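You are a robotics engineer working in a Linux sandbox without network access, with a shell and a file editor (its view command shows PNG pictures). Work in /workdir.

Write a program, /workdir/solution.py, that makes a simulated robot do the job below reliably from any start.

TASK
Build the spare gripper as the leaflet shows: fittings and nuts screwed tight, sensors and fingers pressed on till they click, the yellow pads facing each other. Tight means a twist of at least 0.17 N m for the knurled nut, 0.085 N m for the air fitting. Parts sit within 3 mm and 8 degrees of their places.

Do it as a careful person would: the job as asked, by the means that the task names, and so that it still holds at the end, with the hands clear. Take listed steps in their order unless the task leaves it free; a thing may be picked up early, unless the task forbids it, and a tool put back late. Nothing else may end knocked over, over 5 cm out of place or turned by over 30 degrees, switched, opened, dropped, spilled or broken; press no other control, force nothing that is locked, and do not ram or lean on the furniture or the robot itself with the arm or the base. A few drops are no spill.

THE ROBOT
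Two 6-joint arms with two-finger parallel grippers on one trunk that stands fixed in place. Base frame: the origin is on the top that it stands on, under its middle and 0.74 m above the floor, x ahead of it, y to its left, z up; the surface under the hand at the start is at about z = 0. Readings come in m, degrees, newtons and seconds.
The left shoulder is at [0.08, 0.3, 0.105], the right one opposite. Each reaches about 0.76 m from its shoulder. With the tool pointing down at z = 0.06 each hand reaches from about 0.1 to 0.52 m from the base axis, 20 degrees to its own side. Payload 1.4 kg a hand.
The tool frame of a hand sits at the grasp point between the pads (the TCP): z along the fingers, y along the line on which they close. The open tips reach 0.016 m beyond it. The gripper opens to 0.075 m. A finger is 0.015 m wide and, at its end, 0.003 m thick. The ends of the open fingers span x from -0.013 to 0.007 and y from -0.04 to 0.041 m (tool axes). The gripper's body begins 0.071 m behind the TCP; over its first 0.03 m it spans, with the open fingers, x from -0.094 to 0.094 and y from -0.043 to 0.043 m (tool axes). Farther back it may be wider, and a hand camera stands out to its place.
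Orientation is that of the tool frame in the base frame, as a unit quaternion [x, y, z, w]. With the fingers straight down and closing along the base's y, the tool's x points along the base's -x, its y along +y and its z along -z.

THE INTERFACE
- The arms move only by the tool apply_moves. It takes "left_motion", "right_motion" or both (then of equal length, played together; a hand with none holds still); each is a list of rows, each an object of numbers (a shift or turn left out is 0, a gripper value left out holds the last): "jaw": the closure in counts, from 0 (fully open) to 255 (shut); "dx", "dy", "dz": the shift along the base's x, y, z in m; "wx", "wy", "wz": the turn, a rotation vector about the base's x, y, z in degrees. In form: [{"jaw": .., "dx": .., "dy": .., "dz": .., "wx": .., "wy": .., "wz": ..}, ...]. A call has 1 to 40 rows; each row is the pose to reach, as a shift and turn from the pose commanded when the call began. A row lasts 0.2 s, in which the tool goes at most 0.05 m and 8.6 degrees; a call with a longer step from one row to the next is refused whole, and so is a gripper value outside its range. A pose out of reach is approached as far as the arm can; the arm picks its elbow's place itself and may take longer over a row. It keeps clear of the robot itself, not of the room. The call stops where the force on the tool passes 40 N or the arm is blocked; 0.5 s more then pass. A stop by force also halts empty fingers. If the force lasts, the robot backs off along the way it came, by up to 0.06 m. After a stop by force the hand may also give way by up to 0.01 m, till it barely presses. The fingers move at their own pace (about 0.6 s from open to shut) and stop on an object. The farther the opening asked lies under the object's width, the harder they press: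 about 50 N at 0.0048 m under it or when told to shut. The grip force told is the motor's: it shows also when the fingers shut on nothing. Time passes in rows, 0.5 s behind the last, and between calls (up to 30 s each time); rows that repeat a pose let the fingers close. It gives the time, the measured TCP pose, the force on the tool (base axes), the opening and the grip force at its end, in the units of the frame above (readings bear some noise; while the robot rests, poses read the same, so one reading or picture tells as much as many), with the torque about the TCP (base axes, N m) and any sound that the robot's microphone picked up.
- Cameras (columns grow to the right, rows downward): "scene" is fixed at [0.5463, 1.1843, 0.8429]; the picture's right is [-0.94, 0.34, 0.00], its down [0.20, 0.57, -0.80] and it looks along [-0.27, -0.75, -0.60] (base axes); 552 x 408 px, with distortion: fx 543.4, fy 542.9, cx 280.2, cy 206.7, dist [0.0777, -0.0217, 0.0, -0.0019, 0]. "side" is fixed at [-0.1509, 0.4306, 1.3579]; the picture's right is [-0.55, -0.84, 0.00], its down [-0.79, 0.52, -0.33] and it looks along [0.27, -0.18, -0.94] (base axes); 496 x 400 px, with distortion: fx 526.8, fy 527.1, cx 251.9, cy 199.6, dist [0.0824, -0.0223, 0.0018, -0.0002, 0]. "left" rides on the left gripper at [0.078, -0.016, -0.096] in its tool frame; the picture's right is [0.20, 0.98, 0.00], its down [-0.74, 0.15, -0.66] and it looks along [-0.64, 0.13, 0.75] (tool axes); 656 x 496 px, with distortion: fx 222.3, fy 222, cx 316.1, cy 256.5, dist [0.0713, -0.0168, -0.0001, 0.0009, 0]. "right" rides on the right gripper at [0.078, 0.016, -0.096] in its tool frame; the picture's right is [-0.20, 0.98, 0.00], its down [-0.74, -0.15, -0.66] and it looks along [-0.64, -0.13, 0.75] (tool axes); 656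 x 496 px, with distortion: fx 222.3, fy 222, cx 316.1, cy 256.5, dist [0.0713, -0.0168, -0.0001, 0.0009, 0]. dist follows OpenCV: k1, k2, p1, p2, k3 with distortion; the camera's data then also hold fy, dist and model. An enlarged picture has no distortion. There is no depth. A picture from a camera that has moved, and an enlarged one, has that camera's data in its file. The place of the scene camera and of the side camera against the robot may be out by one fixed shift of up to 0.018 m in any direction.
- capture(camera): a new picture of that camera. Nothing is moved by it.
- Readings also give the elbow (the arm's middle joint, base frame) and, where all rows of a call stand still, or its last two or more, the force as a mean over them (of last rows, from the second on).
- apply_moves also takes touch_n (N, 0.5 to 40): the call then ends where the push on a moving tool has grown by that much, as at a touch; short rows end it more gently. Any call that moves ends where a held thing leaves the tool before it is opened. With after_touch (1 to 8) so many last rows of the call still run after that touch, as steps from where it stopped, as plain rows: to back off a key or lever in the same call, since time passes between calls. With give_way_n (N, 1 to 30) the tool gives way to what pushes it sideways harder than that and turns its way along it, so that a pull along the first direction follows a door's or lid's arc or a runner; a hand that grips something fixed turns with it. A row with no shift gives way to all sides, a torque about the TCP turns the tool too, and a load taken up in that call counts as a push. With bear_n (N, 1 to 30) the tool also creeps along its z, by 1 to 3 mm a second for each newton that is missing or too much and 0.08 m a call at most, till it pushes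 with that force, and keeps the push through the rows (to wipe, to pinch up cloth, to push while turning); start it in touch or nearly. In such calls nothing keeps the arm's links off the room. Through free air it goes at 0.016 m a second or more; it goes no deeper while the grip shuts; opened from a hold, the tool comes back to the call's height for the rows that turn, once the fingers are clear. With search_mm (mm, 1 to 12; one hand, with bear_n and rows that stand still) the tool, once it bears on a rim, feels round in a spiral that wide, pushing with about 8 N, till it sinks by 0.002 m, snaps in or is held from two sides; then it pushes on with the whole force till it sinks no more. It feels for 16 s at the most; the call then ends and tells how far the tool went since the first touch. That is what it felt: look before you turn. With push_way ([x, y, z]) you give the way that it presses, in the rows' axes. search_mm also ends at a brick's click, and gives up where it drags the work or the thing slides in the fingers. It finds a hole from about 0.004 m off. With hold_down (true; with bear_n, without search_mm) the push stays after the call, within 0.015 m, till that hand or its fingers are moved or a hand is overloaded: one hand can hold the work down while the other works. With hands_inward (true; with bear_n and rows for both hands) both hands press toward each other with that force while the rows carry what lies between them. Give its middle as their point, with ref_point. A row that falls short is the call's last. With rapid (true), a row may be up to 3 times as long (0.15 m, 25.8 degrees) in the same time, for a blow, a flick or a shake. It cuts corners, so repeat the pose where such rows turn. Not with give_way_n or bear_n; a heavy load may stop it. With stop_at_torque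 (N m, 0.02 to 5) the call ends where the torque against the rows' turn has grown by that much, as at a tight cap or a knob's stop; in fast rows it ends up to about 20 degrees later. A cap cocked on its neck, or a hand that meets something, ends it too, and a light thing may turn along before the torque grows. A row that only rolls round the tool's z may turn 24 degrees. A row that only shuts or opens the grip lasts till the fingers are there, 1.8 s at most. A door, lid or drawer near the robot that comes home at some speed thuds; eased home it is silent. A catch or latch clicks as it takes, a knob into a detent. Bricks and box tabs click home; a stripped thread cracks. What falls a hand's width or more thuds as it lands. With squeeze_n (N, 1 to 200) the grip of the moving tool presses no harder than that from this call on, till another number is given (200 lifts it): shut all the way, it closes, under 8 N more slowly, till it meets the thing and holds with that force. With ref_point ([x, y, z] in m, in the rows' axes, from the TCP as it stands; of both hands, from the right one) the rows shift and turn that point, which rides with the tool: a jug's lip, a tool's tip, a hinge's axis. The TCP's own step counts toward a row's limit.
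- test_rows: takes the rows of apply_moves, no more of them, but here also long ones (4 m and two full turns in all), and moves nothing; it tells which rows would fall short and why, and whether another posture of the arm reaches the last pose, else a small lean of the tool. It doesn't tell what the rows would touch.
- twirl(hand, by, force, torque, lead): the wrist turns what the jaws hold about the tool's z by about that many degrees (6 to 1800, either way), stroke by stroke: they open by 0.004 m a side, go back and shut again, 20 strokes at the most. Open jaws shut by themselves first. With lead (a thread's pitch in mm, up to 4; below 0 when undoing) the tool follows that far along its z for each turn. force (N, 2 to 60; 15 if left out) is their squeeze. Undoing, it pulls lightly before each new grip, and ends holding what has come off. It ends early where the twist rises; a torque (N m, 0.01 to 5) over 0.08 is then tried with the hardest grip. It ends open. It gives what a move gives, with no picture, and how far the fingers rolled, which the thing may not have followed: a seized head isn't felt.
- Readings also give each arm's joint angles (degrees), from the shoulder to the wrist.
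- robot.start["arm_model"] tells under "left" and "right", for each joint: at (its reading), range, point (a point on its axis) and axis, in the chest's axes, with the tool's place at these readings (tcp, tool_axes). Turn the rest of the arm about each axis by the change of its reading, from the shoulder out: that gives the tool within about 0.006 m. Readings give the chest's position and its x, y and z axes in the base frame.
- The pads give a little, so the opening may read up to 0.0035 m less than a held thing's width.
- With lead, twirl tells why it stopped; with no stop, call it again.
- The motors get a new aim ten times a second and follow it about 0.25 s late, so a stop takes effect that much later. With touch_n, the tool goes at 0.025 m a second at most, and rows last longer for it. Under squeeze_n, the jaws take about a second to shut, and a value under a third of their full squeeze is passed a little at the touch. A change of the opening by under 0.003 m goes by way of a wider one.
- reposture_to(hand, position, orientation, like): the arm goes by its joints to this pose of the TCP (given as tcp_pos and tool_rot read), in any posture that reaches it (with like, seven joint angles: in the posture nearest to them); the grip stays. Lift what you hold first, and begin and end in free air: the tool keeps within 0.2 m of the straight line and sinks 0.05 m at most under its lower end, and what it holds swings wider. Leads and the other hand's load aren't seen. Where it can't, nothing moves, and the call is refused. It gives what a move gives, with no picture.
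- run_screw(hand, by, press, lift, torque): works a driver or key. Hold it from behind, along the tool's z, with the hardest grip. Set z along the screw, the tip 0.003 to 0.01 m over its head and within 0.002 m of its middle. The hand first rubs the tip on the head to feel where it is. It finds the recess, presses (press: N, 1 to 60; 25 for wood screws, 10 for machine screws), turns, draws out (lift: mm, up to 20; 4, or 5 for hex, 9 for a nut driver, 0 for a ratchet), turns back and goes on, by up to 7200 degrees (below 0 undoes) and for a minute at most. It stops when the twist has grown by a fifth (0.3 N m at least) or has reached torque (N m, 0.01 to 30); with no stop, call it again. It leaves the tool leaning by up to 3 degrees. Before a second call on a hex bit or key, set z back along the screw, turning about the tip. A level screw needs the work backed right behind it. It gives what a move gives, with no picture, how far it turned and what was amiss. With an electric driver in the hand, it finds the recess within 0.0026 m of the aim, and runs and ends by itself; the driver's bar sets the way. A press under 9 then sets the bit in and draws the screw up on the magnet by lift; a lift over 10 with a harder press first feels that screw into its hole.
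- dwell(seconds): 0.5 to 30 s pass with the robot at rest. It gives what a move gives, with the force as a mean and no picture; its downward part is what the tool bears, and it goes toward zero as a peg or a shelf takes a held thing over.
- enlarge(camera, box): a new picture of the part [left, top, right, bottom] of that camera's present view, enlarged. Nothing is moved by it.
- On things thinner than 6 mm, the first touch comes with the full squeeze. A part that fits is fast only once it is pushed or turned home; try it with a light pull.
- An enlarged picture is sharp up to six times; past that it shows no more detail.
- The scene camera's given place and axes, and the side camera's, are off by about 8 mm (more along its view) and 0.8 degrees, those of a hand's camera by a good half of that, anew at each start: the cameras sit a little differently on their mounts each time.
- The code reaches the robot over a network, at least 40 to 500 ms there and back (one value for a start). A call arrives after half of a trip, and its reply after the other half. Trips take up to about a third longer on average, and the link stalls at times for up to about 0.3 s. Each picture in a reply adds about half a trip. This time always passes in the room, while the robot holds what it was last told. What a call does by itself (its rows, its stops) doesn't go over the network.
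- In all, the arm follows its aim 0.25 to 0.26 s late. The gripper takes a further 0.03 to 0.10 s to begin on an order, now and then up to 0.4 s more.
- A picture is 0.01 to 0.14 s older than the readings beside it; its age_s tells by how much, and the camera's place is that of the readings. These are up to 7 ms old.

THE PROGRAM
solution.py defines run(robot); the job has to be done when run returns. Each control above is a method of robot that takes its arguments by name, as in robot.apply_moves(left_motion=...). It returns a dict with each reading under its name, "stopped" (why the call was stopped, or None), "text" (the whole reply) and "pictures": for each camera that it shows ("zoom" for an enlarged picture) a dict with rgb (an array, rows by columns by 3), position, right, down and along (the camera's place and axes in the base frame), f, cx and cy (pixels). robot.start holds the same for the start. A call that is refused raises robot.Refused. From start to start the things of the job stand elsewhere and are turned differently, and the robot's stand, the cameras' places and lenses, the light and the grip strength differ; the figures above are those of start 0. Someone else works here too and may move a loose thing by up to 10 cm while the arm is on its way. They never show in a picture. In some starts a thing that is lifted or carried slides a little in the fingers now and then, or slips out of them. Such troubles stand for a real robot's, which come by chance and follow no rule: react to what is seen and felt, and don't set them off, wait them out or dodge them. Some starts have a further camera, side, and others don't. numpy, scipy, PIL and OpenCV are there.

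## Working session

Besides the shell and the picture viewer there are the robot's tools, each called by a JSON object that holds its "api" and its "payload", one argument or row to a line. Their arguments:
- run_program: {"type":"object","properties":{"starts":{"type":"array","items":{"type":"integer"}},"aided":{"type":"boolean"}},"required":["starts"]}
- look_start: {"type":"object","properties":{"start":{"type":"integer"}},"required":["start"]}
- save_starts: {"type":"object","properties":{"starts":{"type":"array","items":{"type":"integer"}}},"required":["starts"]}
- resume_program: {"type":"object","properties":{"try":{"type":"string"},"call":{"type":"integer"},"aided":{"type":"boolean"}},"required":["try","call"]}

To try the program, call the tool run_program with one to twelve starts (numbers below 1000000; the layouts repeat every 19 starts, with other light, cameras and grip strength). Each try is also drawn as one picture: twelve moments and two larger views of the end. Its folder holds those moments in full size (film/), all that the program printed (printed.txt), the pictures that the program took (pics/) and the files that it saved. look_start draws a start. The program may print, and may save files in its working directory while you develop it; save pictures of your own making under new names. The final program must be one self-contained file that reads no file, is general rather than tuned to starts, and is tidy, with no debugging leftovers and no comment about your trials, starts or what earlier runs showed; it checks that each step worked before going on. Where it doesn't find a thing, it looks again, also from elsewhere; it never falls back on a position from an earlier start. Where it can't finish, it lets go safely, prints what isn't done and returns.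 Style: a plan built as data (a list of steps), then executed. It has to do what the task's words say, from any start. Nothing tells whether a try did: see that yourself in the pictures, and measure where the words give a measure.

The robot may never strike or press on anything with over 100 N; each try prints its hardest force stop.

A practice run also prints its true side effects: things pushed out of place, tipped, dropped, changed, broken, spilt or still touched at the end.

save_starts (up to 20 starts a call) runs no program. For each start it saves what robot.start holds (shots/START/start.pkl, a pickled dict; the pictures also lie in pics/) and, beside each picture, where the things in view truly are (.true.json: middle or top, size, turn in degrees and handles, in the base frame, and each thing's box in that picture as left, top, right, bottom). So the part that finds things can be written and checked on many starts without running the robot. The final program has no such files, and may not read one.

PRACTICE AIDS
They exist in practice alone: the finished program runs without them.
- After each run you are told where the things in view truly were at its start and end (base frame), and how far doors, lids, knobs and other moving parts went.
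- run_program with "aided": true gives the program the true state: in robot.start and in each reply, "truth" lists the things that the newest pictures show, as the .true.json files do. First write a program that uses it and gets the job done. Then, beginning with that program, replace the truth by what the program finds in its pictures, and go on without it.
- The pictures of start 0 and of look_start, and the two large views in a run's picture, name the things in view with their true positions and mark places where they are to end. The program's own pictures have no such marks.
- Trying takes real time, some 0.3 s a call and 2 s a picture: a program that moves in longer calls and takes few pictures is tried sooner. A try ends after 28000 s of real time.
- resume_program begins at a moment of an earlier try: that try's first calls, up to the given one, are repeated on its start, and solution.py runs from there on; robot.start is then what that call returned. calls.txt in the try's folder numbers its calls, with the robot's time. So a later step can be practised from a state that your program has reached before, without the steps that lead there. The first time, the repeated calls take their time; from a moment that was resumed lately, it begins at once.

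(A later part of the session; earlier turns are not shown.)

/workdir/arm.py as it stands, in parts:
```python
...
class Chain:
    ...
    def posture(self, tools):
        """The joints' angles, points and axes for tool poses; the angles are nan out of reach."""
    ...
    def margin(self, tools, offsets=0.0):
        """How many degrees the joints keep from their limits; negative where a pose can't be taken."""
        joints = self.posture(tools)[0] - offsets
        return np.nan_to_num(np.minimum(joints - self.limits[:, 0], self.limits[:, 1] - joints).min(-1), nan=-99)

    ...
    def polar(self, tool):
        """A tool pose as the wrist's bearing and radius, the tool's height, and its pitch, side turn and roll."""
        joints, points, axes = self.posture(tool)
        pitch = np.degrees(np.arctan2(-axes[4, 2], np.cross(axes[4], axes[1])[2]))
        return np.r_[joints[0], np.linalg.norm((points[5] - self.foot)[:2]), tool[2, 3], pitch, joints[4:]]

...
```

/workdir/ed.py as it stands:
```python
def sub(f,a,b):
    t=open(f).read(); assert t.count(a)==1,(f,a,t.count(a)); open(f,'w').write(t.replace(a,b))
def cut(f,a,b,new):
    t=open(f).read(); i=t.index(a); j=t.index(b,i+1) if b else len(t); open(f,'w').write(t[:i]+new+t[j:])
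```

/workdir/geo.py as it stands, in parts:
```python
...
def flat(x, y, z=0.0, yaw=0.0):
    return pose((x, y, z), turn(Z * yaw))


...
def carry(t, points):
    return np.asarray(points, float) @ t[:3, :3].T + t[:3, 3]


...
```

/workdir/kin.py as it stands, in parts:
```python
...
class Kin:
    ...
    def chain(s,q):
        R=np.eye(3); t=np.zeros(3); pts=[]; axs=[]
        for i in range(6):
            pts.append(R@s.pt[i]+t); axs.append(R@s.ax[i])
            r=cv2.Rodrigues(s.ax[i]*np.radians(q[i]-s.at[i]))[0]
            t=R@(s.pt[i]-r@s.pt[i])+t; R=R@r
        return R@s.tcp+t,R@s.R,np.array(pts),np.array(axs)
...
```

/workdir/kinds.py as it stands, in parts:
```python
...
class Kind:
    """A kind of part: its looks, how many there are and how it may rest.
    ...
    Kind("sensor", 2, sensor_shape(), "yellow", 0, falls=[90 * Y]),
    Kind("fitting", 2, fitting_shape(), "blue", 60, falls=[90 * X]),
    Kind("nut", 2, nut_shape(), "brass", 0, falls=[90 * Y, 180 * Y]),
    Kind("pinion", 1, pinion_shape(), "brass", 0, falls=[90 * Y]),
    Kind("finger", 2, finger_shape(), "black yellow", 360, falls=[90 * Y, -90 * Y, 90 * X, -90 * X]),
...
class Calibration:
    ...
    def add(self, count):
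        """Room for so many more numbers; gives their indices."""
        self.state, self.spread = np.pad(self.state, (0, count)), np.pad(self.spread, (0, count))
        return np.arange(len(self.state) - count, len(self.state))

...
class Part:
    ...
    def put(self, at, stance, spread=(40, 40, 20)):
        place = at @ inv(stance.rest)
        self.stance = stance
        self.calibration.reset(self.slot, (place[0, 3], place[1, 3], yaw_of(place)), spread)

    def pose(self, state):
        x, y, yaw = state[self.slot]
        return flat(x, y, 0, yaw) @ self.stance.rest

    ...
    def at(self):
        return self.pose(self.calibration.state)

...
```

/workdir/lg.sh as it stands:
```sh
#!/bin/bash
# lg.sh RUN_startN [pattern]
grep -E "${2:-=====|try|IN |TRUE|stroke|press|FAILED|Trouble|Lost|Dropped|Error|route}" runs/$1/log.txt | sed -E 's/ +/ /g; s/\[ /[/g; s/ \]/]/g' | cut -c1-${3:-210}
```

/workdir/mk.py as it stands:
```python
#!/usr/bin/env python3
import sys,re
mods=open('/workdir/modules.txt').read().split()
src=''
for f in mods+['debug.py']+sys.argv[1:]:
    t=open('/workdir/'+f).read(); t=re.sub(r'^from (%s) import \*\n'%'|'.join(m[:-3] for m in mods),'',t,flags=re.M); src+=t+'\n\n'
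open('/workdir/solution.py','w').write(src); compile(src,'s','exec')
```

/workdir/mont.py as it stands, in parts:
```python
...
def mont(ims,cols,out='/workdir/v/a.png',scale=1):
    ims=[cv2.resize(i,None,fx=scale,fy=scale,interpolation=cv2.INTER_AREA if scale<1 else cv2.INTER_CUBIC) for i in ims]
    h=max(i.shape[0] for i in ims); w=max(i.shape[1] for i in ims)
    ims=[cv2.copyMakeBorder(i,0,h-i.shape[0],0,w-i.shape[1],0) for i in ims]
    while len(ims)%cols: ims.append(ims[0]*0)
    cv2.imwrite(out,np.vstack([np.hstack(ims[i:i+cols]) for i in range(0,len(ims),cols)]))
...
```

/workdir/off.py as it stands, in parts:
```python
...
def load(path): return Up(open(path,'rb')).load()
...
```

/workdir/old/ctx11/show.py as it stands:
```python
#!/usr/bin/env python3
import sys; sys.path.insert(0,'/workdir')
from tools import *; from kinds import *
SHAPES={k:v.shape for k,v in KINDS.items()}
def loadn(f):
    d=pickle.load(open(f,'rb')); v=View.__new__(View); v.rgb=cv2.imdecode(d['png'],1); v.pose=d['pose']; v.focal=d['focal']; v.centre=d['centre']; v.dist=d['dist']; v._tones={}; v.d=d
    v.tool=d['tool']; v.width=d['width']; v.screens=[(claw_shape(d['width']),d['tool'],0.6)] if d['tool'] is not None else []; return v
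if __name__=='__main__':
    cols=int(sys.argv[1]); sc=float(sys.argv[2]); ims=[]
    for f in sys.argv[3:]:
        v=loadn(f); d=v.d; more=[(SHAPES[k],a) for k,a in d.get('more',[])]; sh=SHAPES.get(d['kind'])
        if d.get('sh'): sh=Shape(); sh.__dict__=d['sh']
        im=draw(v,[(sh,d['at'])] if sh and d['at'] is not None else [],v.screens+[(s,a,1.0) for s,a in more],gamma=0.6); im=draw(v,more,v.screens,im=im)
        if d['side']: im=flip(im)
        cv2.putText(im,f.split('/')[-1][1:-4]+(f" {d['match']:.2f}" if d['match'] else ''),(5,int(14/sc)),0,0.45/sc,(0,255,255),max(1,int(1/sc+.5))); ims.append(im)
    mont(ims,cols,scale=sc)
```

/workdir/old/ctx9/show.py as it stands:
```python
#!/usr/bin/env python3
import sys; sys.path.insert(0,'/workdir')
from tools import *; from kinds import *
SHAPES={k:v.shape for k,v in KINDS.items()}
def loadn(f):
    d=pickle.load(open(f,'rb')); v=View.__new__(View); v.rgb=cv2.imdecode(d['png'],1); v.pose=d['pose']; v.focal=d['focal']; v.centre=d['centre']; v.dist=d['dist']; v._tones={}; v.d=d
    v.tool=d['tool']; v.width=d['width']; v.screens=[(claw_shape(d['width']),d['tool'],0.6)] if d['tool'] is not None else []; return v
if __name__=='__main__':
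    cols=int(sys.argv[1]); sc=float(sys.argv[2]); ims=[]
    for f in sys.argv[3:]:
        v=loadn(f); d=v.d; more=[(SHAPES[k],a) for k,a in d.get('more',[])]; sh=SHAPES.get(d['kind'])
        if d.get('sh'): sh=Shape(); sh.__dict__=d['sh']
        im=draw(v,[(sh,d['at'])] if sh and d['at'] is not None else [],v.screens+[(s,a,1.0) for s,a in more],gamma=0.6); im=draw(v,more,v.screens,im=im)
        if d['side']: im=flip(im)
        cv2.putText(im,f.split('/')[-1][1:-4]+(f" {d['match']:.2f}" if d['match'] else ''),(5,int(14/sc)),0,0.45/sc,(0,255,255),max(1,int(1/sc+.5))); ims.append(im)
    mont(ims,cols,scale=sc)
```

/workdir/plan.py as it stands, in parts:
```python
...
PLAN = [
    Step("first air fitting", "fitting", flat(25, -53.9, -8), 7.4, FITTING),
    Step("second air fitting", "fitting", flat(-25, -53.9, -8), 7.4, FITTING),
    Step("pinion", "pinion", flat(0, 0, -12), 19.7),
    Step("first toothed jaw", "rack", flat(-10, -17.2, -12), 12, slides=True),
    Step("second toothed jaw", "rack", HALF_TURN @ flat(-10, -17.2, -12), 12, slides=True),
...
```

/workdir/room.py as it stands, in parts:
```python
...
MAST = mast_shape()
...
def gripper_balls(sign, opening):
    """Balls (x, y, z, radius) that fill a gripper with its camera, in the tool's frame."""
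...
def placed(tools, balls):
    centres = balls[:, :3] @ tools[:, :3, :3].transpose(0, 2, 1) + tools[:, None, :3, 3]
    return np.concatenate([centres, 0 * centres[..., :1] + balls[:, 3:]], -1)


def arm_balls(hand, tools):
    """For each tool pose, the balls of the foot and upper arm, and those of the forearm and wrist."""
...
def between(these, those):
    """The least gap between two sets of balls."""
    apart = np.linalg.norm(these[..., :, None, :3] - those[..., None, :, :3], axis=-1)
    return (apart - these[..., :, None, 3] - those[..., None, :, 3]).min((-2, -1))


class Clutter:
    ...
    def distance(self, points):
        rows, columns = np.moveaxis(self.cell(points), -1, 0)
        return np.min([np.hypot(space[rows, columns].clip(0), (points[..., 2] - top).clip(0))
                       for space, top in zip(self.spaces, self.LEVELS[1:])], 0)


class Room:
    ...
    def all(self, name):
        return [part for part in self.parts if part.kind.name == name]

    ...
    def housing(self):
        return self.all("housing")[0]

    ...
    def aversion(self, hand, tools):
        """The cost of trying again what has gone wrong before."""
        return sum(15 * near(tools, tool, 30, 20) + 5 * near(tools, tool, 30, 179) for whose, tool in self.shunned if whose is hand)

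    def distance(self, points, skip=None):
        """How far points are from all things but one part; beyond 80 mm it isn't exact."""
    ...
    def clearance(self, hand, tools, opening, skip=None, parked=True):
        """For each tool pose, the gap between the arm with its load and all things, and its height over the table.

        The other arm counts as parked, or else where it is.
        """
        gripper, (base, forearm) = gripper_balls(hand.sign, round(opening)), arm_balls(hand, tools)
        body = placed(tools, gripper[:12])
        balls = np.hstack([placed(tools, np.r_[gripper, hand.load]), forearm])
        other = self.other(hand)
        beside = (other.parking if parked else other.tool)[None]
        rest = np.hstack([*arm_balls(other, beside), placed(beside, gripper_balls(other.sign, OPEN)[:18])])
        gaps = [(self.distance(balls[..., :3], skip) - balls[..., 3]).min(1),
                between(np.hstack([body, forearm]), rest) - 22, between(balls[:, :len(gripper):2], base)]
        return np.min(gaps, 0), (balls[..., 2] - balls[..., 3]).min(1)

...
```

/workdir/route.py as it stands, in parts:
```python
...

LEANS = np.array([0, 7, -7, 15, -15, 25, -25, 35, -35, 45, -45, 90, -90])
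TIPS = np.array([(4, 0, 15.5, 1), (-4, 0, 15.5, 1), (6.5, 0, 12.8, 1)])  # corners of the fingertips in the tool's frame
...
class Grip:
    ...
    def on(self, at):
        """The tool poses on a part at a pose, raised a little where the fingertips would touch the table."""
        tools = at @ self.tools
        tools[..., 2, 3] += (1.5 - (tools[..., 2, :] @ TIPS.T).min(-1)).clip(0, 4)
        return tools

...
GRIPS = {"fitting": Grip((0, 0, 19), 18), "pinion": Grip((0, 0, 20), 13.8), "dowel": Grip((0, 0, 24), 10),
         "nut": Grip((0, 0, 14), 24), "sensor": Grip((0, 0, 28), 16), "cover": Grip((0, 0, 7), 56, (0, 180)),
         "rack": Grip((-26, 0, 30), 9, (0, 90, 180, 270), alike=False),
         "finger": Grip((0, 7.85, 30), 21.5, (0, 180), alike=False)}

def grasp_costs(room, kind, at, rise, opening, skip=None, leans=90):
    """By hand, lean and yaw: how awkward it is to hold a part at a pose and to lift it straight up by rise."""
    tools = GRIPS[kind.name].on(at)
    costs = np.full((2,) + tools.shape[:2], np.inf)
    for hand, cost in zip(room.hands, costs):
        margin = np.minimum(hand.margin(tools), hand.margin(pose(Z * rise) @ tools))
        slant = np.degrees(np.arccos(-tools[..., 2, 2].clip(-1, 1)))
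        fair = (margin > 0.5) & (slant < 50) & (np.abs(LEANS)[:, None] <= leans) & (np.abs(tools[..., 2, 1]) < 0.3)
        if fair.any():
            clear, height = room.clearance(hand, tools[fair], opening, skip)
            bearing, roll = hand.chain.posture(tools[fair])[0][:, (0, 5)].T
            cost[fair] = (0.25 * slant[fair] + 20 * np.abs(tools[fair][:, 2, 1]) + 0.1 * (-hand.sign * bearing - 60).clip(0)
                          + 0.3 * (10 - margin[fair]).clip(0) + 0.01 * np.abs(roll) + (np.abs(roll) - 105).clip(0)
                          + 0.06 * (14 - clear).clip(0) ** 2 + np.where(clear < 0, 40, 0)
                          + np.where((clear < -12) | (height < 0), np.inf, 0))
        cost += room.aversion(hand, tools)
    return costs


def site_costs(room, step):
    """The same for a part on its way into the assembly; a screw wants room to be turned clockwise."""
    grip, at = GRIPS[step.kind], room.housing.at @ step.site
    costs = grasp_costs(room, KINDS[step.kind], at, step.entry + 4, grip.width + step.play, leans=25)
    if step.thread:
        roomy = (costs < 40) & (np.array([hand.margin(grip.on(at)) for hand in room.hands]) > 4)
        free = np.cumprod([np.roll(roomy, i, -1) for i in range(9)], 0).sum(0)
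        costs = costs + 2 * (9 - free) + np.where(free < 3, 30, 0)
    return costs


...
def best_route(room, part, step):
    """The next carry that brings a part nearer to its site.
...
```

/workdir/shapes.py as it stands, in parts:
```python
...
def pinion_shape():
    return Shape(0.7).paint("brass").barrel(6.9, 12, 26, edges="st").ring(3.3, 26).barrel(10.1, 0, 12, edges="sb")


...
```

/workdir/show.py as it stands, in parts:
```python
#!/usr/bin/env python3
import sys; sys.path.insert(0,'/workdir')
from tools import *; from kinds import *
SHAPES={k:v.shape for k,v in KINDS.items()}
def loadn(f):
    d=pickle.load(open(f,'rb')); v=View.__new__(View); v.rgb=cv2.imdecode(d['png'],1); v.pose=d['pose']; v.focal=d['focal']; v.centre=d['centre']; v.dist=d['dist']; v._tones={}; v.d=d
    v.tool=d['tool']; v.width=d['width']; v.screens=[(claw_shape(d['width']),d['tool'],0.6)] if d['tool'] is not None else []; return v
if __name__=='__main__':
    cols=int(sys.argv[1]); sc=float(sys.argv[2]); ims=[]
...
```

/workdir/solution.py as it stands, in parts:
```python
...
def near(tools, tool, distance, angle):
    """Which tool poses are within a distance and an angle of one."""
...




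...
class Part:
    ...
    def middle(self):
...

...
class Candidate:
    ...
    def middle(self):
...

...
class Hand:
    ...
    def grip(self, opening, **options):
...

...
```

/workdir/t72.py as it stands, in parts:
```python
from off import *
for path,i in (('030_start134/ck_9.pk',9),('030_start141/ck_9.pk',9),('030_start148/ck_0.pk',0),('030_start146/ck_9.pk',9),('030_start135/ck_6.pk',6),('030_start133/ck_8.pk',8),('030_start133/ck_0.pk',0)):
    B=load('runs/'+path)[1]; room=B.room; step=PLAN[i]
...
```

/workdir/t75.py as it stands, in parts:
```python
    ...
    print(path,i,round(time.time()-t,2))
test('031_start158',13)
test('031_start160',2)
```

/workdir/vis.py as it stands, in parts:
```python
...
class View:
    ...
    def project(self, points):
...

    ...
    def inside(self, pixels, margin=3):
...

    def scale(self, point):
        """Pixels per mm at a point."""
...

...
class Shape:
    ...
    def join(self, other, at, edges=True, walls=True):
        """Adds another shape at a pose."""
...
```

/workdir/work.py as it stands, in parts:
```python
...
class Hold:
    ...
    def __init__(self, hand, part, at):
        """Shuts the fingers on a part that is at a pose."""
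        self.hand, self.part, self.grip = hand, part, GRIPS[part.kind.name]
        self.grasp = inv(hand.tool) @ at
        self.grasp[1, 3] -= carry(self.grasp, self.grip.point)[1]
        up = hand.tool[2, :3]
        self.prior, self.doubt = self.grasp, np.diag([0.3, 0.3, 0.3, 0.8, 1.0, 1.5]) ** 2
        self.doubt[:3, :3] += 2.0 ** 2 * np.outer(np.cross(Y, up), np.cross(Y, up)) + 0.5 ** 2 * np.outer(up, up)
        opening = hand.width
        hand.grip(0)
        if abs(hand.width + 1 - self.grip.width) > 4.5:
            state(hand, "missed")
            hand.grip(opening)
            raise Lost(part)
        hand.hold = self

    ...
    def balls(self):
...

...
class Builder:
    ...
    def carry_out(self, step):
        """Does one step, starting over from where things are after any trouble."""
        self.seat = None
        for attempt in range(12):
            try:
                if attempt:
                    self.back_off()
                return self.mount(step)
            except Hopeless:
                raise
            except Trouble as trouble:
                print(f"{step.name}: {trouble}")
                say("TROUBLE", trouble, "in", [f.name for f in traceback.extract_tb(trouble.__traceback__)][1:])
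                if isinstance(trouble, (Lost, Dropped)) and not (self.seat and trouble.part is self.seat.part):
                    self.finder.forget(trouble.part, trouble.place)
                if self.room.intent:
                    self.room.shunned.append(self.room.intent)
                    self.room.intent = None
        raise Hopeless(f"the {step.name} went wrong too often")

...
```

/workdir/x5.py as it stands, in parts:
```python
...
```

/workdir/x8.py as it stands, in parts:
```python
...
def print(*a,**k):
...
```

```bash
cd /workdir && cat > t81.py <<'E'
from off import *
import sys
seen=set(); out=[]
for d in sorted(glob.glob('runs/031_*')+glob.glob('runs/030_*')+glob.glob('runs/027_*'),reverse=True):
    lay=int(d.split('start')[1])%19
    if lay in seen or not os.path.exists(d+'/ck_9.pk'): continue
    seen.add(lay); line=f'{lay:2d} '
    for i in (0,1,8,9):
        try: n,B=load(f'{d}/ck_{i}.pk')
        except Exception as e: line+=repr(e)[:30]; break
        room=B.room; step=PLAN[i]; c=site_costs(room,step); side,lean,yaw=np.unravel_index(c.argmin(),c.shape); h=room.hands[side]
        T=GRIPS[step.kind].on(room.housing.at@step.site)[lean]
        ok=np.isfinite(c[side,lean])&(h.margin(T)>3)
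        line+=f'| {h.side[0]} {LEANS[lean]:3d} c{c.min():5.1f} n{ok.sum():2d} e{np.nanmin(h.chain.posture(T[ok])[0][:,2]):3.0f} o{c[1-side].min():5.1f} '
    out.append(line)
print('\n'.join(sorted(out)))
E
OMP_NUM_THREADS=1 python3 t81.py; python3 - <<'E'
from ed import *
sub('arm.py','''        return np.nan_to_num(np.minimum(joints - self.limits[:, 0], self.limits[:, 1] - joints).min(-1), nan=-99)''','''        spare = np.minimum(joints - self.limits[:, 0], self.limits[:, 1] - joints).min(-1)
        return np.nan_to_num(np.minimum(spare, joints[..., 2] ** 2 / 85), nan=-99)''')
sub('arm.py','''"""How many degrees the joints keep from their limits; negative where a pose can't be taken."""''','''"""How many degrees the joints keep from their limits, and little if the elbow is nearly straight."""''')
E
./mk.py x5.py; echo; OMP_NUM_THREADS=1 python3 t81.py
```

```text
 0 | l   0 c  4.8 n16 e 89 o 16.3 | l   0 c  4.7 n17 e 94 o134.6 | l   0 c  3.1 n16 e 61 o 13.3 | l   0 c  2.4 n16 e 84 o  inf 
 1 | l   0 c  4.7 n16 e 62 o 10.2 | l   0 c  4.7 n16 e 45 o 13.5 | r   0 c  2.7 n16 e 45 o  3.2 | l  15 c  7.2 n11 e 31 o 14.6 
 2 | l   0 c  4.8 n16 e 52 o  5.4 | r   0 c  4.8 n17 e 63 o  5.4 | l   0 c  2.6 n16 e 80 o  5.9 | r   0 c  4.3 n17 e 80 o  4.3 
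 3 | r   0 c  4.7 n17 e 89 o  7.9 | r   0 c  4.7 n16 e 79 o  5.1 | r   0 c  3.3 n17 e 80 o 20.1 | r   0 c  2.7 n16 e 55 o  2.7 
 4 | r   0 c  4.7 n16 e 96 o 15.9 | r   0 c  4.7 n16 e 86 o 19.4 | r   0 c  2.7 n17 e112 o  inf | r   0 c  2.1 n16 e 80 o  inf 
 5 | l   0 c  4.8 n16 e 58 o  inf | l   0 c  4.7 n16 e 57 o  inf | l   0 c  2.2 n17 e 76 o  inf | l   0 c  2.9 n16 e 68 o 17.2 
 6 | r   0 c  4.8 n16 e 96 o  inf | r   0 c  4.7 n17 e 88 o 15.7 | r   0 c  3.4 n16 e 83 o  inf | r   0 c  2.7 n17 e 68 o 13.9 
 7 | l   0 c  4.8 n16 e 78 o 13.4 | l   0 c  4.7 n17 e 89 o  9.1 | l   0 c  2.5 n16 e 75 o  inf | l   0 c  3.1 n17 e102 o  9.2 
 8 | r   0 c  4.7 n16 e 86 o  5.2 | r   0 c  5.1 n17 e 96 o  5.9 | l   0 c  2.1 n17 e 77 o  3.2 | l   0 c  4.9 n16 e 69 o  5.2 
 9 | l   0 c  4.7 n16 e 77 o  8.2 | l   0 c  4.7 n17 e 84 o 13.5 | l   7 c  4.2 n16 e 55 o  8.2 | l   0 c  2.4 n16 e 77 o 76.1 
10 | l   0 c  4.7 n17 e110 o  inf | l  -7 c  6.9 n18 e115 o  inf | l   0 c  2.1 n17 e 95 o  inf | l -25 c  9.9 n14 e111 o  inf 
11 | l   0 c  4.8 n16 e 83 o  7.2 | l   0 c  4.7 n16 e 95 o 10.6 | l   0 c  3.0 n16 e 56 o  6.0 | l   0 c  2.6 n16 e 94 o 16.9 
12 | l   0 c  4.7 n17 e 90 o 13.4 | l   0 c  4.7 n17 e 98 o 60.8 | l   0 c  2.8 n16 e 63 o 15.1 | l   0 c  2.5 n16 e 92 o  inf 
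13 | l   0 c  4.7 n16 e 76 o  4.7 | l   0 c  4.7 n16 e 90 o  5.6 | l   0 c  2.3 n16 e 63 o  5.1 | l   0 c  3.7 n17 e102 o  5.5 
15 | l   7 c  7.2 n15 e 32 o  8.9 | r   0 c  5.4 n16 e 38 o  7.7 | l   0 c  2.4 n16 e 54 o 10.0 | r   0 c  3.8 n16 e 66 o  4.8 
16 | l   0 c  4.7 n16 e 75 o  4.8 | l   0 c  4.7 n17 e 86 o  7.3 | l   0 c  3.2 n16 e 40 o  4.5 | l   0 c  2.6 n16 e 83 o 10.8 
17 | l   0 c  4.7 n17 e101 o  inf | l   0 c  4.7 n17 e 97 o 60.2 | l   0 c  2.3 n17 e116 o  inf | l   0 c  2.8 n17 e 98 o 12.0 
18 | l   0 c  4.7 n17 e 80 o 15.4 | l   0 c  4.7 n16 e 65 o 23.1 | l   0 c  3.1 n16 e 78 o  5.4 | l   0 c  2.5 n16 e 34 o 53.9 

 0 | l   0 c  4.8 n16 e 89 o 17.4 | l   0 c  4.7 n17 e 94 o134.6 | l   0 c  3.1 n16 e 61 o 14.8 | l   0 c  2.4 n16 e 84 o  inf 
 1 | l   0 c  4.7 n16 e 62 o 10.5 | l   0 c  4.7 n16 e 45 o 17.3 | r   0 c  2.7 n16 e 45 o  3.2 | l  15 c  7.2 n11 e 31 o 16.7 
 2 | l   0 c  4.8 n16 e 52 o  5.4 | r   0 c  4.8 n17 e 63 o  5.4 | l   0 c  2.6 n16 e 80 o  5.9 | r   0 c  4.3 n17 e 80 o  4.3 
 3 | r   0 c  4.7 n17 e 89 o  8.3 | r   0 c  4.7 n16 e 79 o  5.1 | r   0 c  3.3 n17 e 80 o 22.6 | r   0 c  2.7 n16 e 55 o  2.7 
 4 | r   0 c  4.7 n16 e 96 o 15.9 | r   0 c  4.7 n16 e 86 o 20.9 | r   0 c  2.7 n17 e112 o  inf | r   0 c  2.1 n16 e 80 o  inf 
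 5 | l   0 c  4.8 n16 e 58 o  inf | l   0 c  4.7 n16 e 57 o  inf | l   0 c  2.2 n17 e 76 o  inf | l   0 c  2.9 n16 e 68 o 18.4 
 6 | r   0 c  4.8 n16 e 96 o  inf | r   0 c  4.7 n17 e 88 o 17.1 | r   0 c  3.4 n16 e 83 o  inf | r   0 c  2.7 n17 e 68 o 14.7 
 7 | l   0 c  4.8 n16 e 78 o 13.4 | l   0 c  4.7 n17 e 89 o  9.3 | l   0 c  2.5 n16 e 75 o  inf | l   0 c  3.1 n17 e102 o  9.3 
 8 | r   0 c  4.7 n16 e 86 o  5.2 | r   0 c  5.1 n17 e 96 o  5.9 | l   0 c  2.1 n17 e 77 o  3.2 | l   0 c  4.9 n16 e 69 o  5.2 
 9 | l   0 c  4.7 n16 e 77 o  8.2 | l   0 c  4.7 n17 e 84 o 13.5 | l   7 c  4.2 n16 e 55 o  8.2 | l   0 c  2.4 n16 e 77 o  inf 
10 | l   0 c  4.7 n17 e110 o  inf | l  -7 c  6.9 n18 e115 o  inf | l   0 c  2.1 n17 e 95 o  inf | l -25 c  9.9 n14 e111 o  inf 
11 | l   0 c  4.8 n16 e 83 o  7.2 | l   0 c  4.7 n16 e 95 o 10.6 | l   0 c  3.0 n16 e 56 o  6.0 | l   0 c  2.6 n16 e 94 o 21.2 
12 | l   0 c  4.7 n17 e 90 o 13.9 | l   0 c  4.7 n17 e 98 o111.6 | l   0 c  2.8 n16 e 63 o 17.5 | l   0 c  2.5 n16 e 92 o  inf 
13 | l   0 c  4.7 n16 e 76 o  4.7 | l   0 c  4.7 n16 e 90 o  5.6 | l   0 c  2.3 n16 e 63 o  5.1 | l   0 c  3.7 n17 e102 o  5.5 
15 | l   7 c  7.2 n15 e 32 o  8.9 | r   0 c  5.4 n16 e 38 o  8.3 | l   0 c  2.4 n16 e 54 o 10.0 | r   0 c  3.8 n16 e 66 o  4.8 
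16 | l   0 c  4.7 n16 e 75 o  4.8 | l   0 c  4.7 n17 e 86 o  7.3 | l   0 c  3.2 n16 e 40 o  4.5 | l   0 c  2.6 n16 e 83 o 11.9 
17 | l   0 c  4.7 n17 e101 o  inf | l   0 c  4.7 n17 e 97 o 65.0 | l   0 c  2.3 n17 e116 o  inf | l   0 c  2.8 n17 e 98 o 12.0 
18 | l   0 c  4.7 n17 e 80 o 16.4 | l   0 c  4.7 n16 e 65 o 58.9 | l   0 c  3.1 n16 e 78 o  5.4 | l   0 c  2.5 n16 e 34 o 58.2 
```

```bash
cd /workdir && for r in 027_start105 027_start106 027_start110 030_start148 032_start198; do echo == $r; grep -B9 -m1 "meet the robot" runs/$r/log.txt | grep 'route\|travel\|=====\|meet\|stroke' | cut -c1-140; done; cat > t82.py <<'E'
from off import *
n,B=load('runs/032_start197/ck_2.pk'); room=B.room; step=PLAN[2]; p=room.all('pinion')[0]; st=p.kind.stances[1]
p.put(flat(217.5,220.6,0,0)@pose(-carry(flat(0,0,0,-171)@st.rest,p.kind.middle)*(1,1,0))@flat(0,0,0,-171)@st.rest,st)
print(p.middle)
r=best_route(room,p,step); h=r.hand; t=(p.at@r.grasp)[None]; print(h.side,r.cost,h.chain.polar(t[0]),h.chain.foot)
g=placed(t,gripper_balls(h.sign,30)); base,fore=arm_balls(h,t)
D=np.linalg.norm(g[0,:,None,:3]-base[0,None,:,:3],axis=-1)-g[0,:,None,3]-base[0,None,:,3]; print(D.min(0).round(),D.argmin(0)); print(between(fore[:,7:],base),between(fore[:,7:],base[:,:3]), MAST.distance(g[0,:,:3]).min())
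E
OMP_NUM_THREADS=1 python3 t82.py
```

```text
== 027_start105
[740 1108s] stroke 80 79 [2.14 2.48 5.43] [ 1.6  4.9 -1.6] 0.07 False  TRUE [0.3 0.2 6. ] yaw -96 tilt 0 H [0.247, 0.297] -22.0
[749 1122s] stroke 105 184 [2.55 1.4  5.68] [-0.3  0.8 -1.3] 0.06 False  TRUE [0.3 0.2 5. ] yaw 159 tilt 0 H [0.247, 0.297] -22.0
[758 1135s] stroke 105 288 [2.08 1.77 5.25] [ 0.   1.5 -1.2] 0.07 False  TRUE [0.3 0.2 5. ] yaw 56 tilt 0 H [0.247, 0.297] -22.0
[764 1143s] STOP left left hand out of reach, approached as far as the arm can: row 1 (row 1: the arm would meet the robot's body; short by 
== 027_start106
[774 1239s] ===== first finger cpu 146
[774 1239s] travel left 18 -0.5 [149.74 346.48  84.06]
[776 1247s] route left 23.7 lean 25 None
[780 1253s] STOP left left hand out of reach, approached as far as the arm can: row 3 (row 3: the arm would meet the robot's body; short by 
== 027_start110
[1022 1555s] ===== second finger cpu 180
[1022 1555s] travel left 13 2.0 [188.84 273.01  84.93]
[1024 1562s] route left 2.7 lean 7 None
[1026 1565s] STOP left left hand out of reach, approached as far as the arm can: row 2 (row 2: the arm would meet the robot's body; short by
== 030_start148
[1058 1329s] ===== second finger cpu 150
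[1058 1329s] travel left 18 -5.1 [191.25 272.88  84.66]
[1060 1336s] route left 10.0 lean 15 None
[1063 1339s] STOP left left hand out of reach, approached as far as the arm can: row 3 (row 3: the arm would meet the robot's body; short by
== 032_start198
[207 414s] travel left 1 8.5 [126.85 176.12 163.1 ]
[209 419s] travel left 1 14.3 [ 81.55  95.46 111.54]
[211 425s] travel left 1 14.7 [225. 320. 165.]
[212 431s] travel right 30 -1.0 [14.96 83.37 75.  ]
[214 438s] route right 5.3 lean 7 None
[216 441s] STOP right right hand out of reach, approached as far as the arm can: row 1 (row 1: the arm would meet the robot's body; short by
[217.5 220.6  10.1]
left 58.3616872645614 [-58.57 111.51  17.17 -20.88  40.82  59.73] [ 59.9 300.    0. ]
[ 46.  31.   6.  37.  61.  93. 130. 169. 210. 251.] [ 0 11  2  2  2  2  2  2  2  2]
[5.87] [5.87] 142.88415116488446
```

```bash
cd /workdir && cat > t83.py <<'E'
from off import *
import sys
seen=set(); out={}
for d in sorted(glob.glob('runs/031_*')+glob.glob('runs/030_*')+glob.glob('runs/027_*'),reverse=True):
    lay=int(d.split('start')[1])%19
    if lay in seen or not os.path.exists(d+'/ck_13.pk'): continue
    seen.add(lay)
    for i in range(14):
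        n,B=load(f'{d}/ck_{i}.pk'); room=B.room; step=PLAN[i]; room.shunned=[]
        rs=[(best_route(room,p,step),p) for p in room.all(step.kind)]
        if not rs: continue
        r,p=min(rs,key=lambda x:x[0].cost)
        out[lay,i]=(r.hand.side[0],round(np.degrees(np.arccos(-r.grasp[2,2]))),'relay' if r.stance else '',round(r.cost),p.middle[:2].round().tolist())
if os.path.exists(sys.argv[2] if len(sys.argv)>2 else ''):
    old=pickle.load(open(sys.argv[2],'rb'))
    for k in sorted(out):
        if k in old and (out[k][:3]!=old[k][:3] or abs(out[k][3]-old[k][3])>12): print(k,PLAN[k[1]].kind,old[k],'->',out[k][:4])
pickle.dump(out,open(sys.argv[1],'wb')); print(len(out),sum(v[2]=='relay' for v in out.values()),[(k,v) for k,v in out.items() if v[3]>60])
E
cp solution.py /tmp/new.py; cp old/ctx12/solution.py solution.py; time OMP_NUM_THREADS=1 python3 t83.py /tmp/r0.pk
python3 - <<'E'
from ed import *
sub('room.py','''between(balls[:, :len(gripper):2], base)]''','''
                between(np.hstack([balls[:, :len(gripper):2], forearm[:, -2:]]), base) - 8]''')
sub('room.py','''rest) - 22, \n''','''rest) - 22,\n''')
sub('route.py','''        costs = costs + 2 * (9 - free) + np.where(free < 3, 30, 0)
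''','''        costs = costs + 2 * (9 - free) + np.where(free < 3, 30, 0)
        costs = 3.5 * (costs - min(costs.min(), 99))
''')
sub('route.py','''a screw wants room to be turned clockwise."""''','''a screw wants room to turn, and is worth a detour."""''')
sub('room.py','''        return sum(15 * near(tools, tool, 30, 20) + 5 * near(tools, tool, 30, 179) for whose, tool in self.shunned if whose is hand)''',
'''        return sum(cost * near(tools, tool, 30, 20) + 5 * near(tools, tool, 30, 179)
                   for whose, tool, cost in self.shunned if whose is hand)''')
sub('work.py','''self.room.shunned.append(self.room.intent)''','''self.room.shunned.append((*self.room.intent, 80 if isinstance(trouble, Blocked) else 15))''')
sub('work.py','''        if abs(hand.width + 1 - self.grip.width) > 4.5:''','''        if not -4.5 < hand.width + 1 - self.grip.width < (4.5 if at[2, 2] > 0.9 else 7.5):''')
E
./mk.py x5.py;  OMP_NUM_THREADS=1 python3 t83.py /tmp/r1.pk /tmp/r0.pk
```

```text
248 15 [((17, 13), ('l', 90, 'relay', 79, [150.0, 412.0]))]
(1, 1) fitting ('r', 25, '', 20, [246.0, -239.0]) -> ('r', 0, 'relay', 26)
(1, 9) nut ('r', 25, '', 21, [325.0, -381.0]) -> ('r', 0, 'relay', 29)
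(4, 4) rack ('r', 15, '', 12, [237.0, 179.0]) -> ('r', 25, '', 15)
(4, 9) nut ('r', 15, '', 26, [152.0, -274.0]) -> ('r', 25, 'relay', 49)
(5, 1) fitting ('l', 25, '', 22, [300.0, -197.0]) -> ('r', 0, 'relay', 26)
(5, 9) nut ('r', 25, '', 23, [341.0, -204.0]) -> ('r', 0, 'relay', 25)
(6, 2) pinion ('r', 0, '', 9, [162.0, -326.0]) -> ('r', 15, '', 14)
(6, 12) finger ('r', 0, '', 5, [172.0, -200.0]) -> ('r', 7, '', 9)
(7, 12) finger ('l', 0, '', 3, [143.0, 414.0]) -> ('l', 7, '', 9)
(9, 1) fitting ('r', 25, '', 20, [370.0, -326.0]) -> ('r', 0, 'relay', 28)
(9, 11) sensor ('l', 0, '', 9, [122.0, -167.0]) -> ('l', 7, '', 16)
(9, 13) finger ('l', 0, '', 3, [248.0, 234.0]) -> ('l', 7, '', 8)
(10, 1) fitting ('l', 7, '', 9, [182.0, 40.0]) -> ('l', 15, '', 4)
(10, 3) rack ('l', 7, '', 7, [121.0, 452.0]) -> ('l', 15, '', 11)
(11, 9) nut ('r', 25, '', 23, [446.0, -307.0]) -> ('r', 0, 'relay', 25)
(11, 11) sensor ('l', 25, '', 23, [119.0, -189.0]) -> ('r', 25, '', 24)
(11, 12) finger ('l', 35, 'relay', 56, [149.0, 355.0]) -> ('l', 25, '', 91)
(13, 1) fitting ('l', 7, '', 12, [514.0, 120.0]) -> ('l', 0, '', 8)
(15, 8) nut ('r', 15, '', 16, [534.0, -302.0]) -> ('r', 0, 'relay', 26)
(16, 9) nut ('l', 25, '', 16, [305.0, -195.0]) -> ('r', 0, 'relay', 26)
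(16, 12) finger ('l', 7, '', 8, [157.0, 430.0]) -> ('l', 15, '', 11)
(17, 0) fitting ('l', 7, '', 10, [409.0, 79.0]) -> ('l', 0, '', 5)
(17, 8) nut ('l', 0, '', 2, [348.0, 74.0]) -> ('l', 7, '', 2)
(17, 9) nut ('r', 25, '', 18, [497.0, -128.0]) -> ('r', 0, 'relay', 28)
(18, 1) fitting ('l', 15, '', 14, [320.0, -160.0]) -> ('l', 0, '', 19)
248 24 [((17, 13), ('l', 90, 'relay', 81, [150.0, 412.0])), ((11, 12), ('l', 25, '', 91, [149.0, 355.0]))]
real	1m21.332s
user	1m12.314s
sys	0m7.783s
```

```bash
cd /workdir && cat > t84.py <<'E'
from off import *
for d,i in (('031_start162',12),('027_start106',12),('030_start148',13),('027_start110',13)):
  try: n,B=load(f'runs/{d}/ck_{i}.pk')
  except Exception as e: print(d,e); continue
  room=B.room; h=room.hands[0]
  for p in room.all('finger'):
    if np.linalg.norm(p.middle[:2]-h.chain.foot[:2])>170: continue
    print(d,p.middle)
    T=GRIPS['finger'].on(p.at)
    for l in range(9):
      for y in (0,1):
        t=T[l,y][None]
        if h.margin(t)[0]<0: continue
        g=placed(t,gripper_balls(h.sign,37)); base,fore=arm_balls(h,t)
        D=np.linalg.norm(g[0,:,None,:3]-base[0,None,:,:3],axis=-1)-g[0,:,None,3]-base[0,None,:,3]; print('  ',LEANS[l],y,D.min(0).round()[:4],D.argmin(0)[:4],between(fore[:,7:],base).round(),h.margin(t).round())
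E
OMP_NUM_THREADS=1 python3 t84.py; ./lg.sh 030_start148 'STOP.*body' 220 | head -3;  ./lg.sh 027_start106 'STOP.*body' 220 | head -3; ./lg.sh 027_start110 'STOP.*body|route|TROUB' 220 | tail -24 | cut -c1-20,100-220
```

```text
027_start106 [148.55 355.33  34.  ]
   0 0 [ 19. -14. -52. -21.] [42 45  5  5] [13.] [8.]
   0 1 [ 29.  14. -15.  16.] [56 80  9  9] [46.] [23.]
   7 1 [ 29.   9. -23.   8.] [62 83  9  9] [37.] [23.]
   -7 0 [ 15. -17. -56. -25.] [42 45  8  8] [6.] [14.]
   -7 1 [ 29.  18. -10.  21.] [56 80  0  0] [55.] [22.]
   15 1 [ 28.   4. -33.  -2.] [65 83  9  9] [27.] [23.]
   -15 0 [  9. -19. -58. -27.] [45 45  8  8] [-1.] [15.]
   -15 1 [28. 22. -7. 24.] [56 77  0  0] [67.] [20.]
   25 1 [ 25.  -2. -43. -12.] [77 83  9  9] [16.] [21.]
   -25 0 [  2. -21. -55. -24.] [45 14  8  8] [-6.] [16.]
   -25 1 [28. 25. -0. 31.] [56 65  0  0] [81.] [17.]
   35 1 [ 20.  -9. -51. -20.] [80 53  9  9] [6.] [16.]
   -35 0 [ -4. -25. -51. -20.] [45  8 11 11] [-7.] [18.]
   -35 1 [28. 26. 10. 41.] [56 59  0  0] [94.] [14.]
030_start148 [196.   279.64  34.  ]
   0 1 [ 64.  36. -11.  20.] [56  0  0  0] [75.] [30.]
   7 1 [ 63.  28. -15.  16.] [65  0  0  0] [63.] [29.]
   -7 0 [ 34.  -2. -43. -12.] [12 12  5  5] [17.] [9.]
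   -7 1 [63. 45. -4. 27.] [56  0  0  0] [86.] [28.]
   15 1 [ 53.  19. -17.  14.] [0 0 0 0] [49.] [26.]
   -15 0 [ 24.  -9. -45. -14.] [12  5  5  5] [6.] [19.]
   -15 1 [63. 56.  5. 36.] [56  0  0  0] [100.] [26.]
   25 1 [ 40.  12. -14.  17.] [0 0 0 0] [33.] [23.]
   -25 0 [ 13. -17. -40.  -9.] [12  5  5  5] [-6.] [16.]
   -25 1 [63. 58. 19. 50.] [56 59  0  0] [115.] [23.]
   35 1 [ 29.   7. -22.   9.] [0 0 9 9] [17.] [20.]
   -35 0 [  4. -20. -34.  -3.] [12  5  8  8] [-13.] [14.]
   -35 1 [63. 58. 35. 66.] [56 56  0  0] [131.] [19.]
027_start110 [194.37 278.67  34.  ]
   0 1 [ 63.  35. -12.  19.] [56  0  0  0] [73.] [30.]
   7 1 [ 62.  26. -17.  14.] [65  0  0  0] [61.] [29.]
   -7 0 [ 33.  -3. -45. -14.] [12 12  5  5] [16.] [7.]
   -7 1 [62. 44. -6. 25.] [56  0  0  0] [85.] [28.]
   15 1 [ 52.  18. -18.  13.] [0 0 0 0] [48.] [26.]
   -15 0 [ 23. -10. -47. -16.] [12 12  5  5] [5.] [19.]
   -15 1 [62. 55.  4. 35.] [56  0  0  0] [99.] [26.]
   25 1 [ 39.  10. -16.  15.] [0 0 0 0] [31.] [23.]
   -25 0 [ 11. -19. -42. -11.] [12  5  5  5] [-7.] [16.]
   -25 1 [62. 57. 18. 49.] [56 59  0  0] [115.] [22.]
   35 1 [ 27.   6. -23.   8.] [0 0 9 9] [16.] [21.]
   -35 0 [  3. -22. -36.  -5.] [12  5  8  8] [-15.] [14.]
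   -35 1 [62. 57. 34. 65.] [56 56  0  0] [130.] [18.]
[1063 1339s] STOP left left hand out of reach, approached as far as the arm can: row 3 (row 3: the arm would meet the robot's body; short by 0.009 m and 0.0 degrees)
[1065 1340s] STOP left left hand out of reach, approached as far as the arm can: row 1 (row 1: the arm would meet the robot's body; short by 0.005 m and 0.0 degrees)
[1066 1341s] STOP left left hand out of reach, approached as far as the arm can: row 1 (row 1: the arm would meet the robot's body; short by 0.003 m and 0.0 degrees)
[780 1253s] STOP left left hand out of reach, approached as far as the arm can: row 3 (row 3: the arm would meet the robot's body; short by 0.004 m and 0.0 degrees)
[1028 1567s] STOP learm would meet the robot's body; short by 0.015 m and 0.0 degrees)
[1029 1568s] STOP learm would meet the robot's body; short by 0.015 m and 0.0 degrees)
[1030 1569s] STOP learm would meet the robot's body; short by 0.014 m and 0.0 degrees)
[1031 1570s] STOP learm would meet the robot's body; short by 0.014 m and 0.0 degrees)
[1032 1571s] STOP learm would meet the robot's body; short by 0.014 m and 0.0 degrees)
[1032 1571s] TROUBLE
[1036 1575s] route l
[1038 1578s] STOP learm would meet the robot's body; short by 0.009 m and 0.0 degrees)
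[1040 1580s] STOP learm would meet the robot's body; short by 0.015 m and 0.0 degrees)
[1041 1581s] STOP learm would meet the robot's body; short by 0.015 m and 0.0 degrees)
[1042 1582s] STOP learm would meet the robot's body; short by 0.015 m and 0.0 degrees)
[1043 1583s] STOP learm would meet the robot's body; short by 0.015 m and 0.0 degrees)
[1044 1584s] STOP learm would meet the robot's body; short by 0.015 m and 0.0 degrees)
[1044 1584s] TROUBLE
[1048 1589s] route l
[1050 1592s] STOP learm would meet the robot's body; short by 0.008 m and 0.0 degrees)
[1052 1594s] STOP learm would meet the robot's body; short by 0.014 m and 0.0 degrees)
[1053 1595s] STOP learm would meet the robot's body; short by 0.014 m and 0.0 degrees)
[1054 1596s] STOP learm would meet the robot's body; short by 0.014 m and 0.0 degrees)
[1055 1597s] STOP learm would meet the robot's body; short by 0.014 m and 0.0 degrees)
[1056 1598s] STOP learm would meet the robot's body; short by 0.014 m and 0.0 degrees)
[1056 1598s] TROUBLE
[1060 1605s] route l
[1079 1629s] route l
```

```bash
cd /workdir && cat > t85.py <<'E'
from off import *
n,B=load(f'runs/027_start106/ck_12.pk'); room=B.room; room.shunned=[]
for p in room.all('finger'):
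    print(p.middle); here=grasp_costs(room,p.kind,p.at,10,GRIPS['finger'].opening,p); print(here[0].T.round())
    T=GRIPS['finger'].on(p.at)[:,1]; print(np.round(room.clearance(room.hands[0],T,37.5,p)))
    print(site_costs(room,PLAN[12])[0].T.round()); r=best_route(room,p,PLAN[12]); print(r.cost,r.stance)
E
OMP_NUM_THREADS=1 python3 t85.py; ./lg.sh 027_start106 'route|=====|set down|TROUB' 120 | tail -8
```

```text
[148.55 355.33  34.  ]
[[inf inf inf inf inf inf inf inf inf inf inf inf inf]
 [inf inf inf inf inf inf 76. inf 74. inf 73. inf inf]]
[[ -19.  -18.  -18.  -26.  -15.  -35.   -8.  -40.   -6.  -45.   -5.  -50.    6.]
 [  24.   24.   24.   23.   24.   23.   23.   22.   23.   22.   17.  -82. -109.]]
[[ 1.  3.  4.  6.  8.  8. inf inf inf inf inf inf inf]
 [inf inf inf inf 19. inf 15. inf inf inf inf inf inf]]
91.47923136891836 None
[681 1109s] route left 1.9 lean 0 None
[708 1146s] ===== second sensor cpu 138
[710 1152s] route left 7.0 lean 0 None
[740 1198s] TROUBLE the second sensor didn't click in ['mount', 'press']
[774 1239s] ===== first finger cpu 146
[776 1247s] route left 23.7 lean 25 None
[820 1305s] ===== second finger cpu 156
[852 1371s] route left -3.1 lean 0 None
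```

```bash
cd /workdir && cat > t86.py <<'E'
import show,glob,sys
from tools import *
ims=[]
for d,lo,p in (('032_start190',226,(320,190,45)),('032_start195',230,(383,191,42)),('032_start192',184,(467,205,8)),('032_start194',175,(316,-109,13))):
    V=[show.loadn(f) for f in sorted(glob.glob(f'runs/{d}/n*_over*.pkl')) if int(f.split('/n')[1][:4])>lo]
    p=np.array(p,float); V=[v for v in V if v.inside(v.project(p),40) and v.scale(p)>0]; V.sort(key=lambda v:-v.scale(p))
    for v in V[:3]:
        c=v.project(p); s=v.scale(p)*110; M=np.array([[160/s,0,160-c[0]*160/s],[0,160/s,130-c[1]*160/s]])
        ims.append(cv2.warpAffine(v.rgb,M,(320,260),flags=cv2.INTER_CUBIC)[::-1,::-1].copy())
mont(ims,3,scale=1)
E
python3 t86.py
```

```text
(no output)
```

View /workdir/v/a.png

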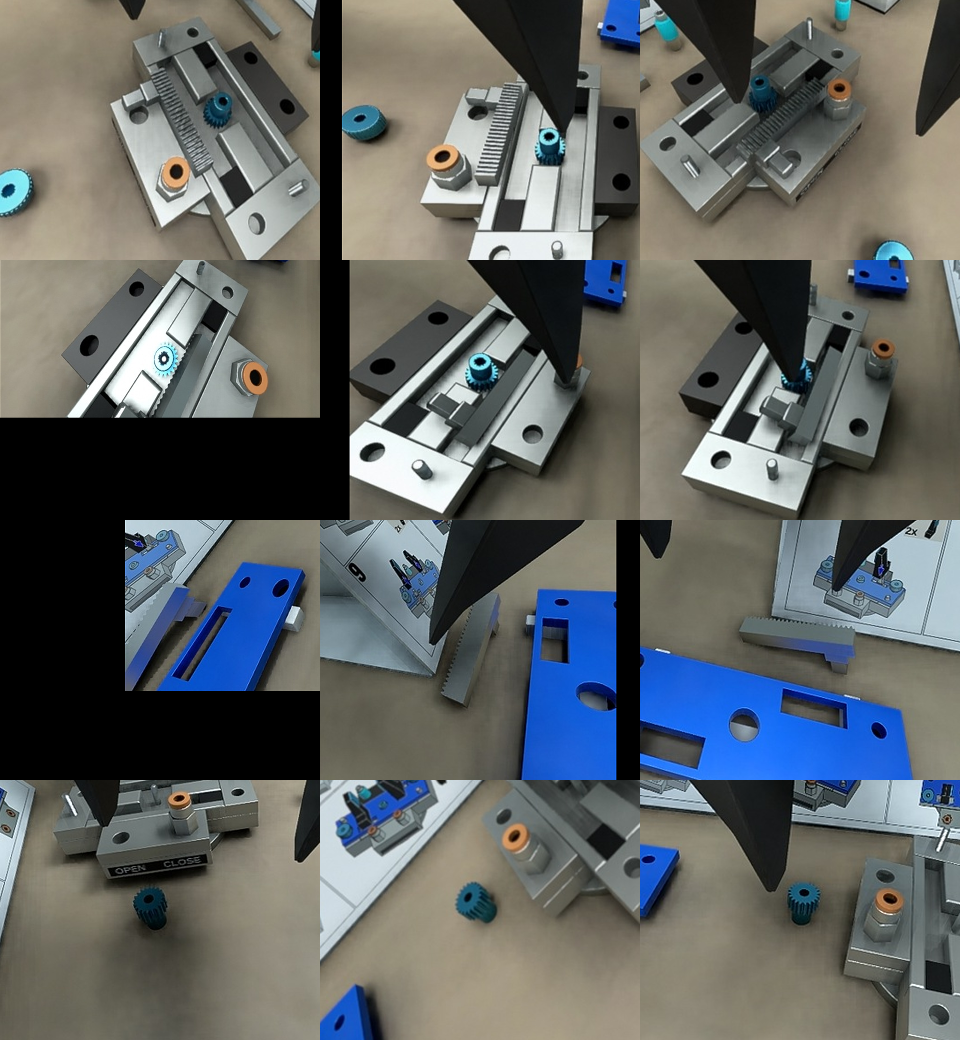

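```bash
cd /workdir && python3 - <<'E'
from ed import *
sub('route.py','45, -45, 90, -90])','45, -45, 90, -90, 135, -135])')
sub('kinds.py','''Kind("pinion", 1, pinion_shape(), "brass", 0, falls=[90 * Y])''','''Kind("pinion", 1, pinion_shape(), "brass", 0, falls=[101 * Y, 180 * Y])''')
sub('kinds.py','''"blue", 60, falls=[90 * X])''','''"blue", 60, falls=[90 * X, 180 * X])''')
sub('route.py','opening, skip=None, leans=90):','opening, skip=None, leans=180):')
E
./mk.py x5.py; cat > t87.py <<'E'
from off import *
r=np.random.default_rng(1)
for d in ('031_start154','031_start158'):
  for i in (0,2,3,5,8,10,12):
    n,B=load(f'runs/{d}/ck_{i}.pk'); room=B.room; room.shunned=[]; step=PLAN[i]; p=room.all(step.kind)[0]
    for k,st in enumerate(p.kind.stances[1:],1):
        out=[]
        for _ in range(4):
            while True:
                xy=r.uniform((120,-400),(450,400))
                if room.distance(np.array([[*xy,10.]]),p)[0]>p.kind.reach+15: break
            p.put(flat(*xy,0,r.uniform(0,360))@st.rest,st); chain=[]
            for _ in range(6):
                R=best_route(room,p,step); chain.append(f"{R.hand.side[0]}{R.cost:.0f}")
                if R.stance is None or np.isinf(R.cost): break
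                p.put(R.goal,R.stance)
            out.append('>'.join(chain))
        print(step.kind,k,out,flush=True)
E
time OMP_NUM_THREADS=1 python3 t87.py; grep -h 'INJECT now' runs/032*/log.txt | grep -o ', [0-9]*)' | sort | uniq -c
```

```text
fitting 1 ['l86>r51>l2', 'r80>r51>l2', 'r50>l2', 'l52>l0']
fitting 2 ['r145>r77>r51>l2', 'l103>r52>l2', 'l101>r52>l2', 'r143>r77>r51>l2']
pinion 1 ['linf', 'linf', 'linf', 'linf']
pinion 2 ['linf', 'linf', 'linf', 'linf']
rack 1 ['r83>l55>l1', 'l155>r57>r4', 'r82>l55>l1', 'linf']
rack 2 ['linf', 'r81>r54>r3', 'r89>r54>r3', 'r88>l60>r7']
dowel 1 ['l53>l4', 'r81>r55>l5', 'l64>l4', 'r55>l5']
nut 1 ['r76>l48>l0', 'l77>l48>l0', 'r51>l2', 'r51>l2']
nut 2 ['linf', 'linf', 'linf', 'linf']
sensor 1 ['l82>l54>l6', 'r57>r6', 'linf', 'r82>r55>r6']
finger 1 ['linf', 'l78>r51>r2', 'r77>r51>r2', 'r77>r51>r2']
finger 2 ['r77>r51>r2', 'l61>r3', 'linf', 'r51>r2']
finger 3 ['linf', 'linf', 'linf', 'linf']
finger 4 ['linf', 'linf', 'linf', 'linf']
fitting 1 ['linf', 'r85>r55>r0', 'r84>r55>r0', 'l76>r51>r0']
fitting 2 ['l99>r51>r0', 'l99>l76>r51>r0', 'l110>r51>r0', 'l99>r51>r0']
pinion 1 ['linf', 'linf', 'linf', 'linf']
pinion 2 ['linf', 'linf', 'linf', 'linf']
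rack 1 ['r78>l51>r3', 'l78>l52>r3', 'l78>l52>r3', 'r77>l51>r3']
rack 2 ['r53>r3', 'r64>r3', 'linf', 'r54>r3']
dowel 1 ['l78>l52>r4', 'r52>r4', 'r77>r52>r4', 'r154>l52>r4']
nut 1 ['l74>r48>r0', 'l83>r48>r0', 'r74>r48>r0', 'r74>r48>r0']
nut 2 ['linf', 'linf', 'linf', 'linf']
sensor 1 ['l64>r6', 'l55>r6', 'l54>r6', 'l80>l54>r6']
finger 1 ['linf', 'l50>r1', 'linf', 'linf']
finger 2 ['linf', 'l78>r51>r3', 'l52>r1', 'l77>r51>r3']
finger 3 ['linf', 'linf', 'linf', 'linf']
finger 4 ['linf', 'linf', 'linf', 'linf']
     32 , 0)
      2 , 101)
      1 , 158)
      1 , 180)
      1 , 68)
     10 , 90)
real	3m7.071s
user	3m5.802s
sys	0m1.164s
```

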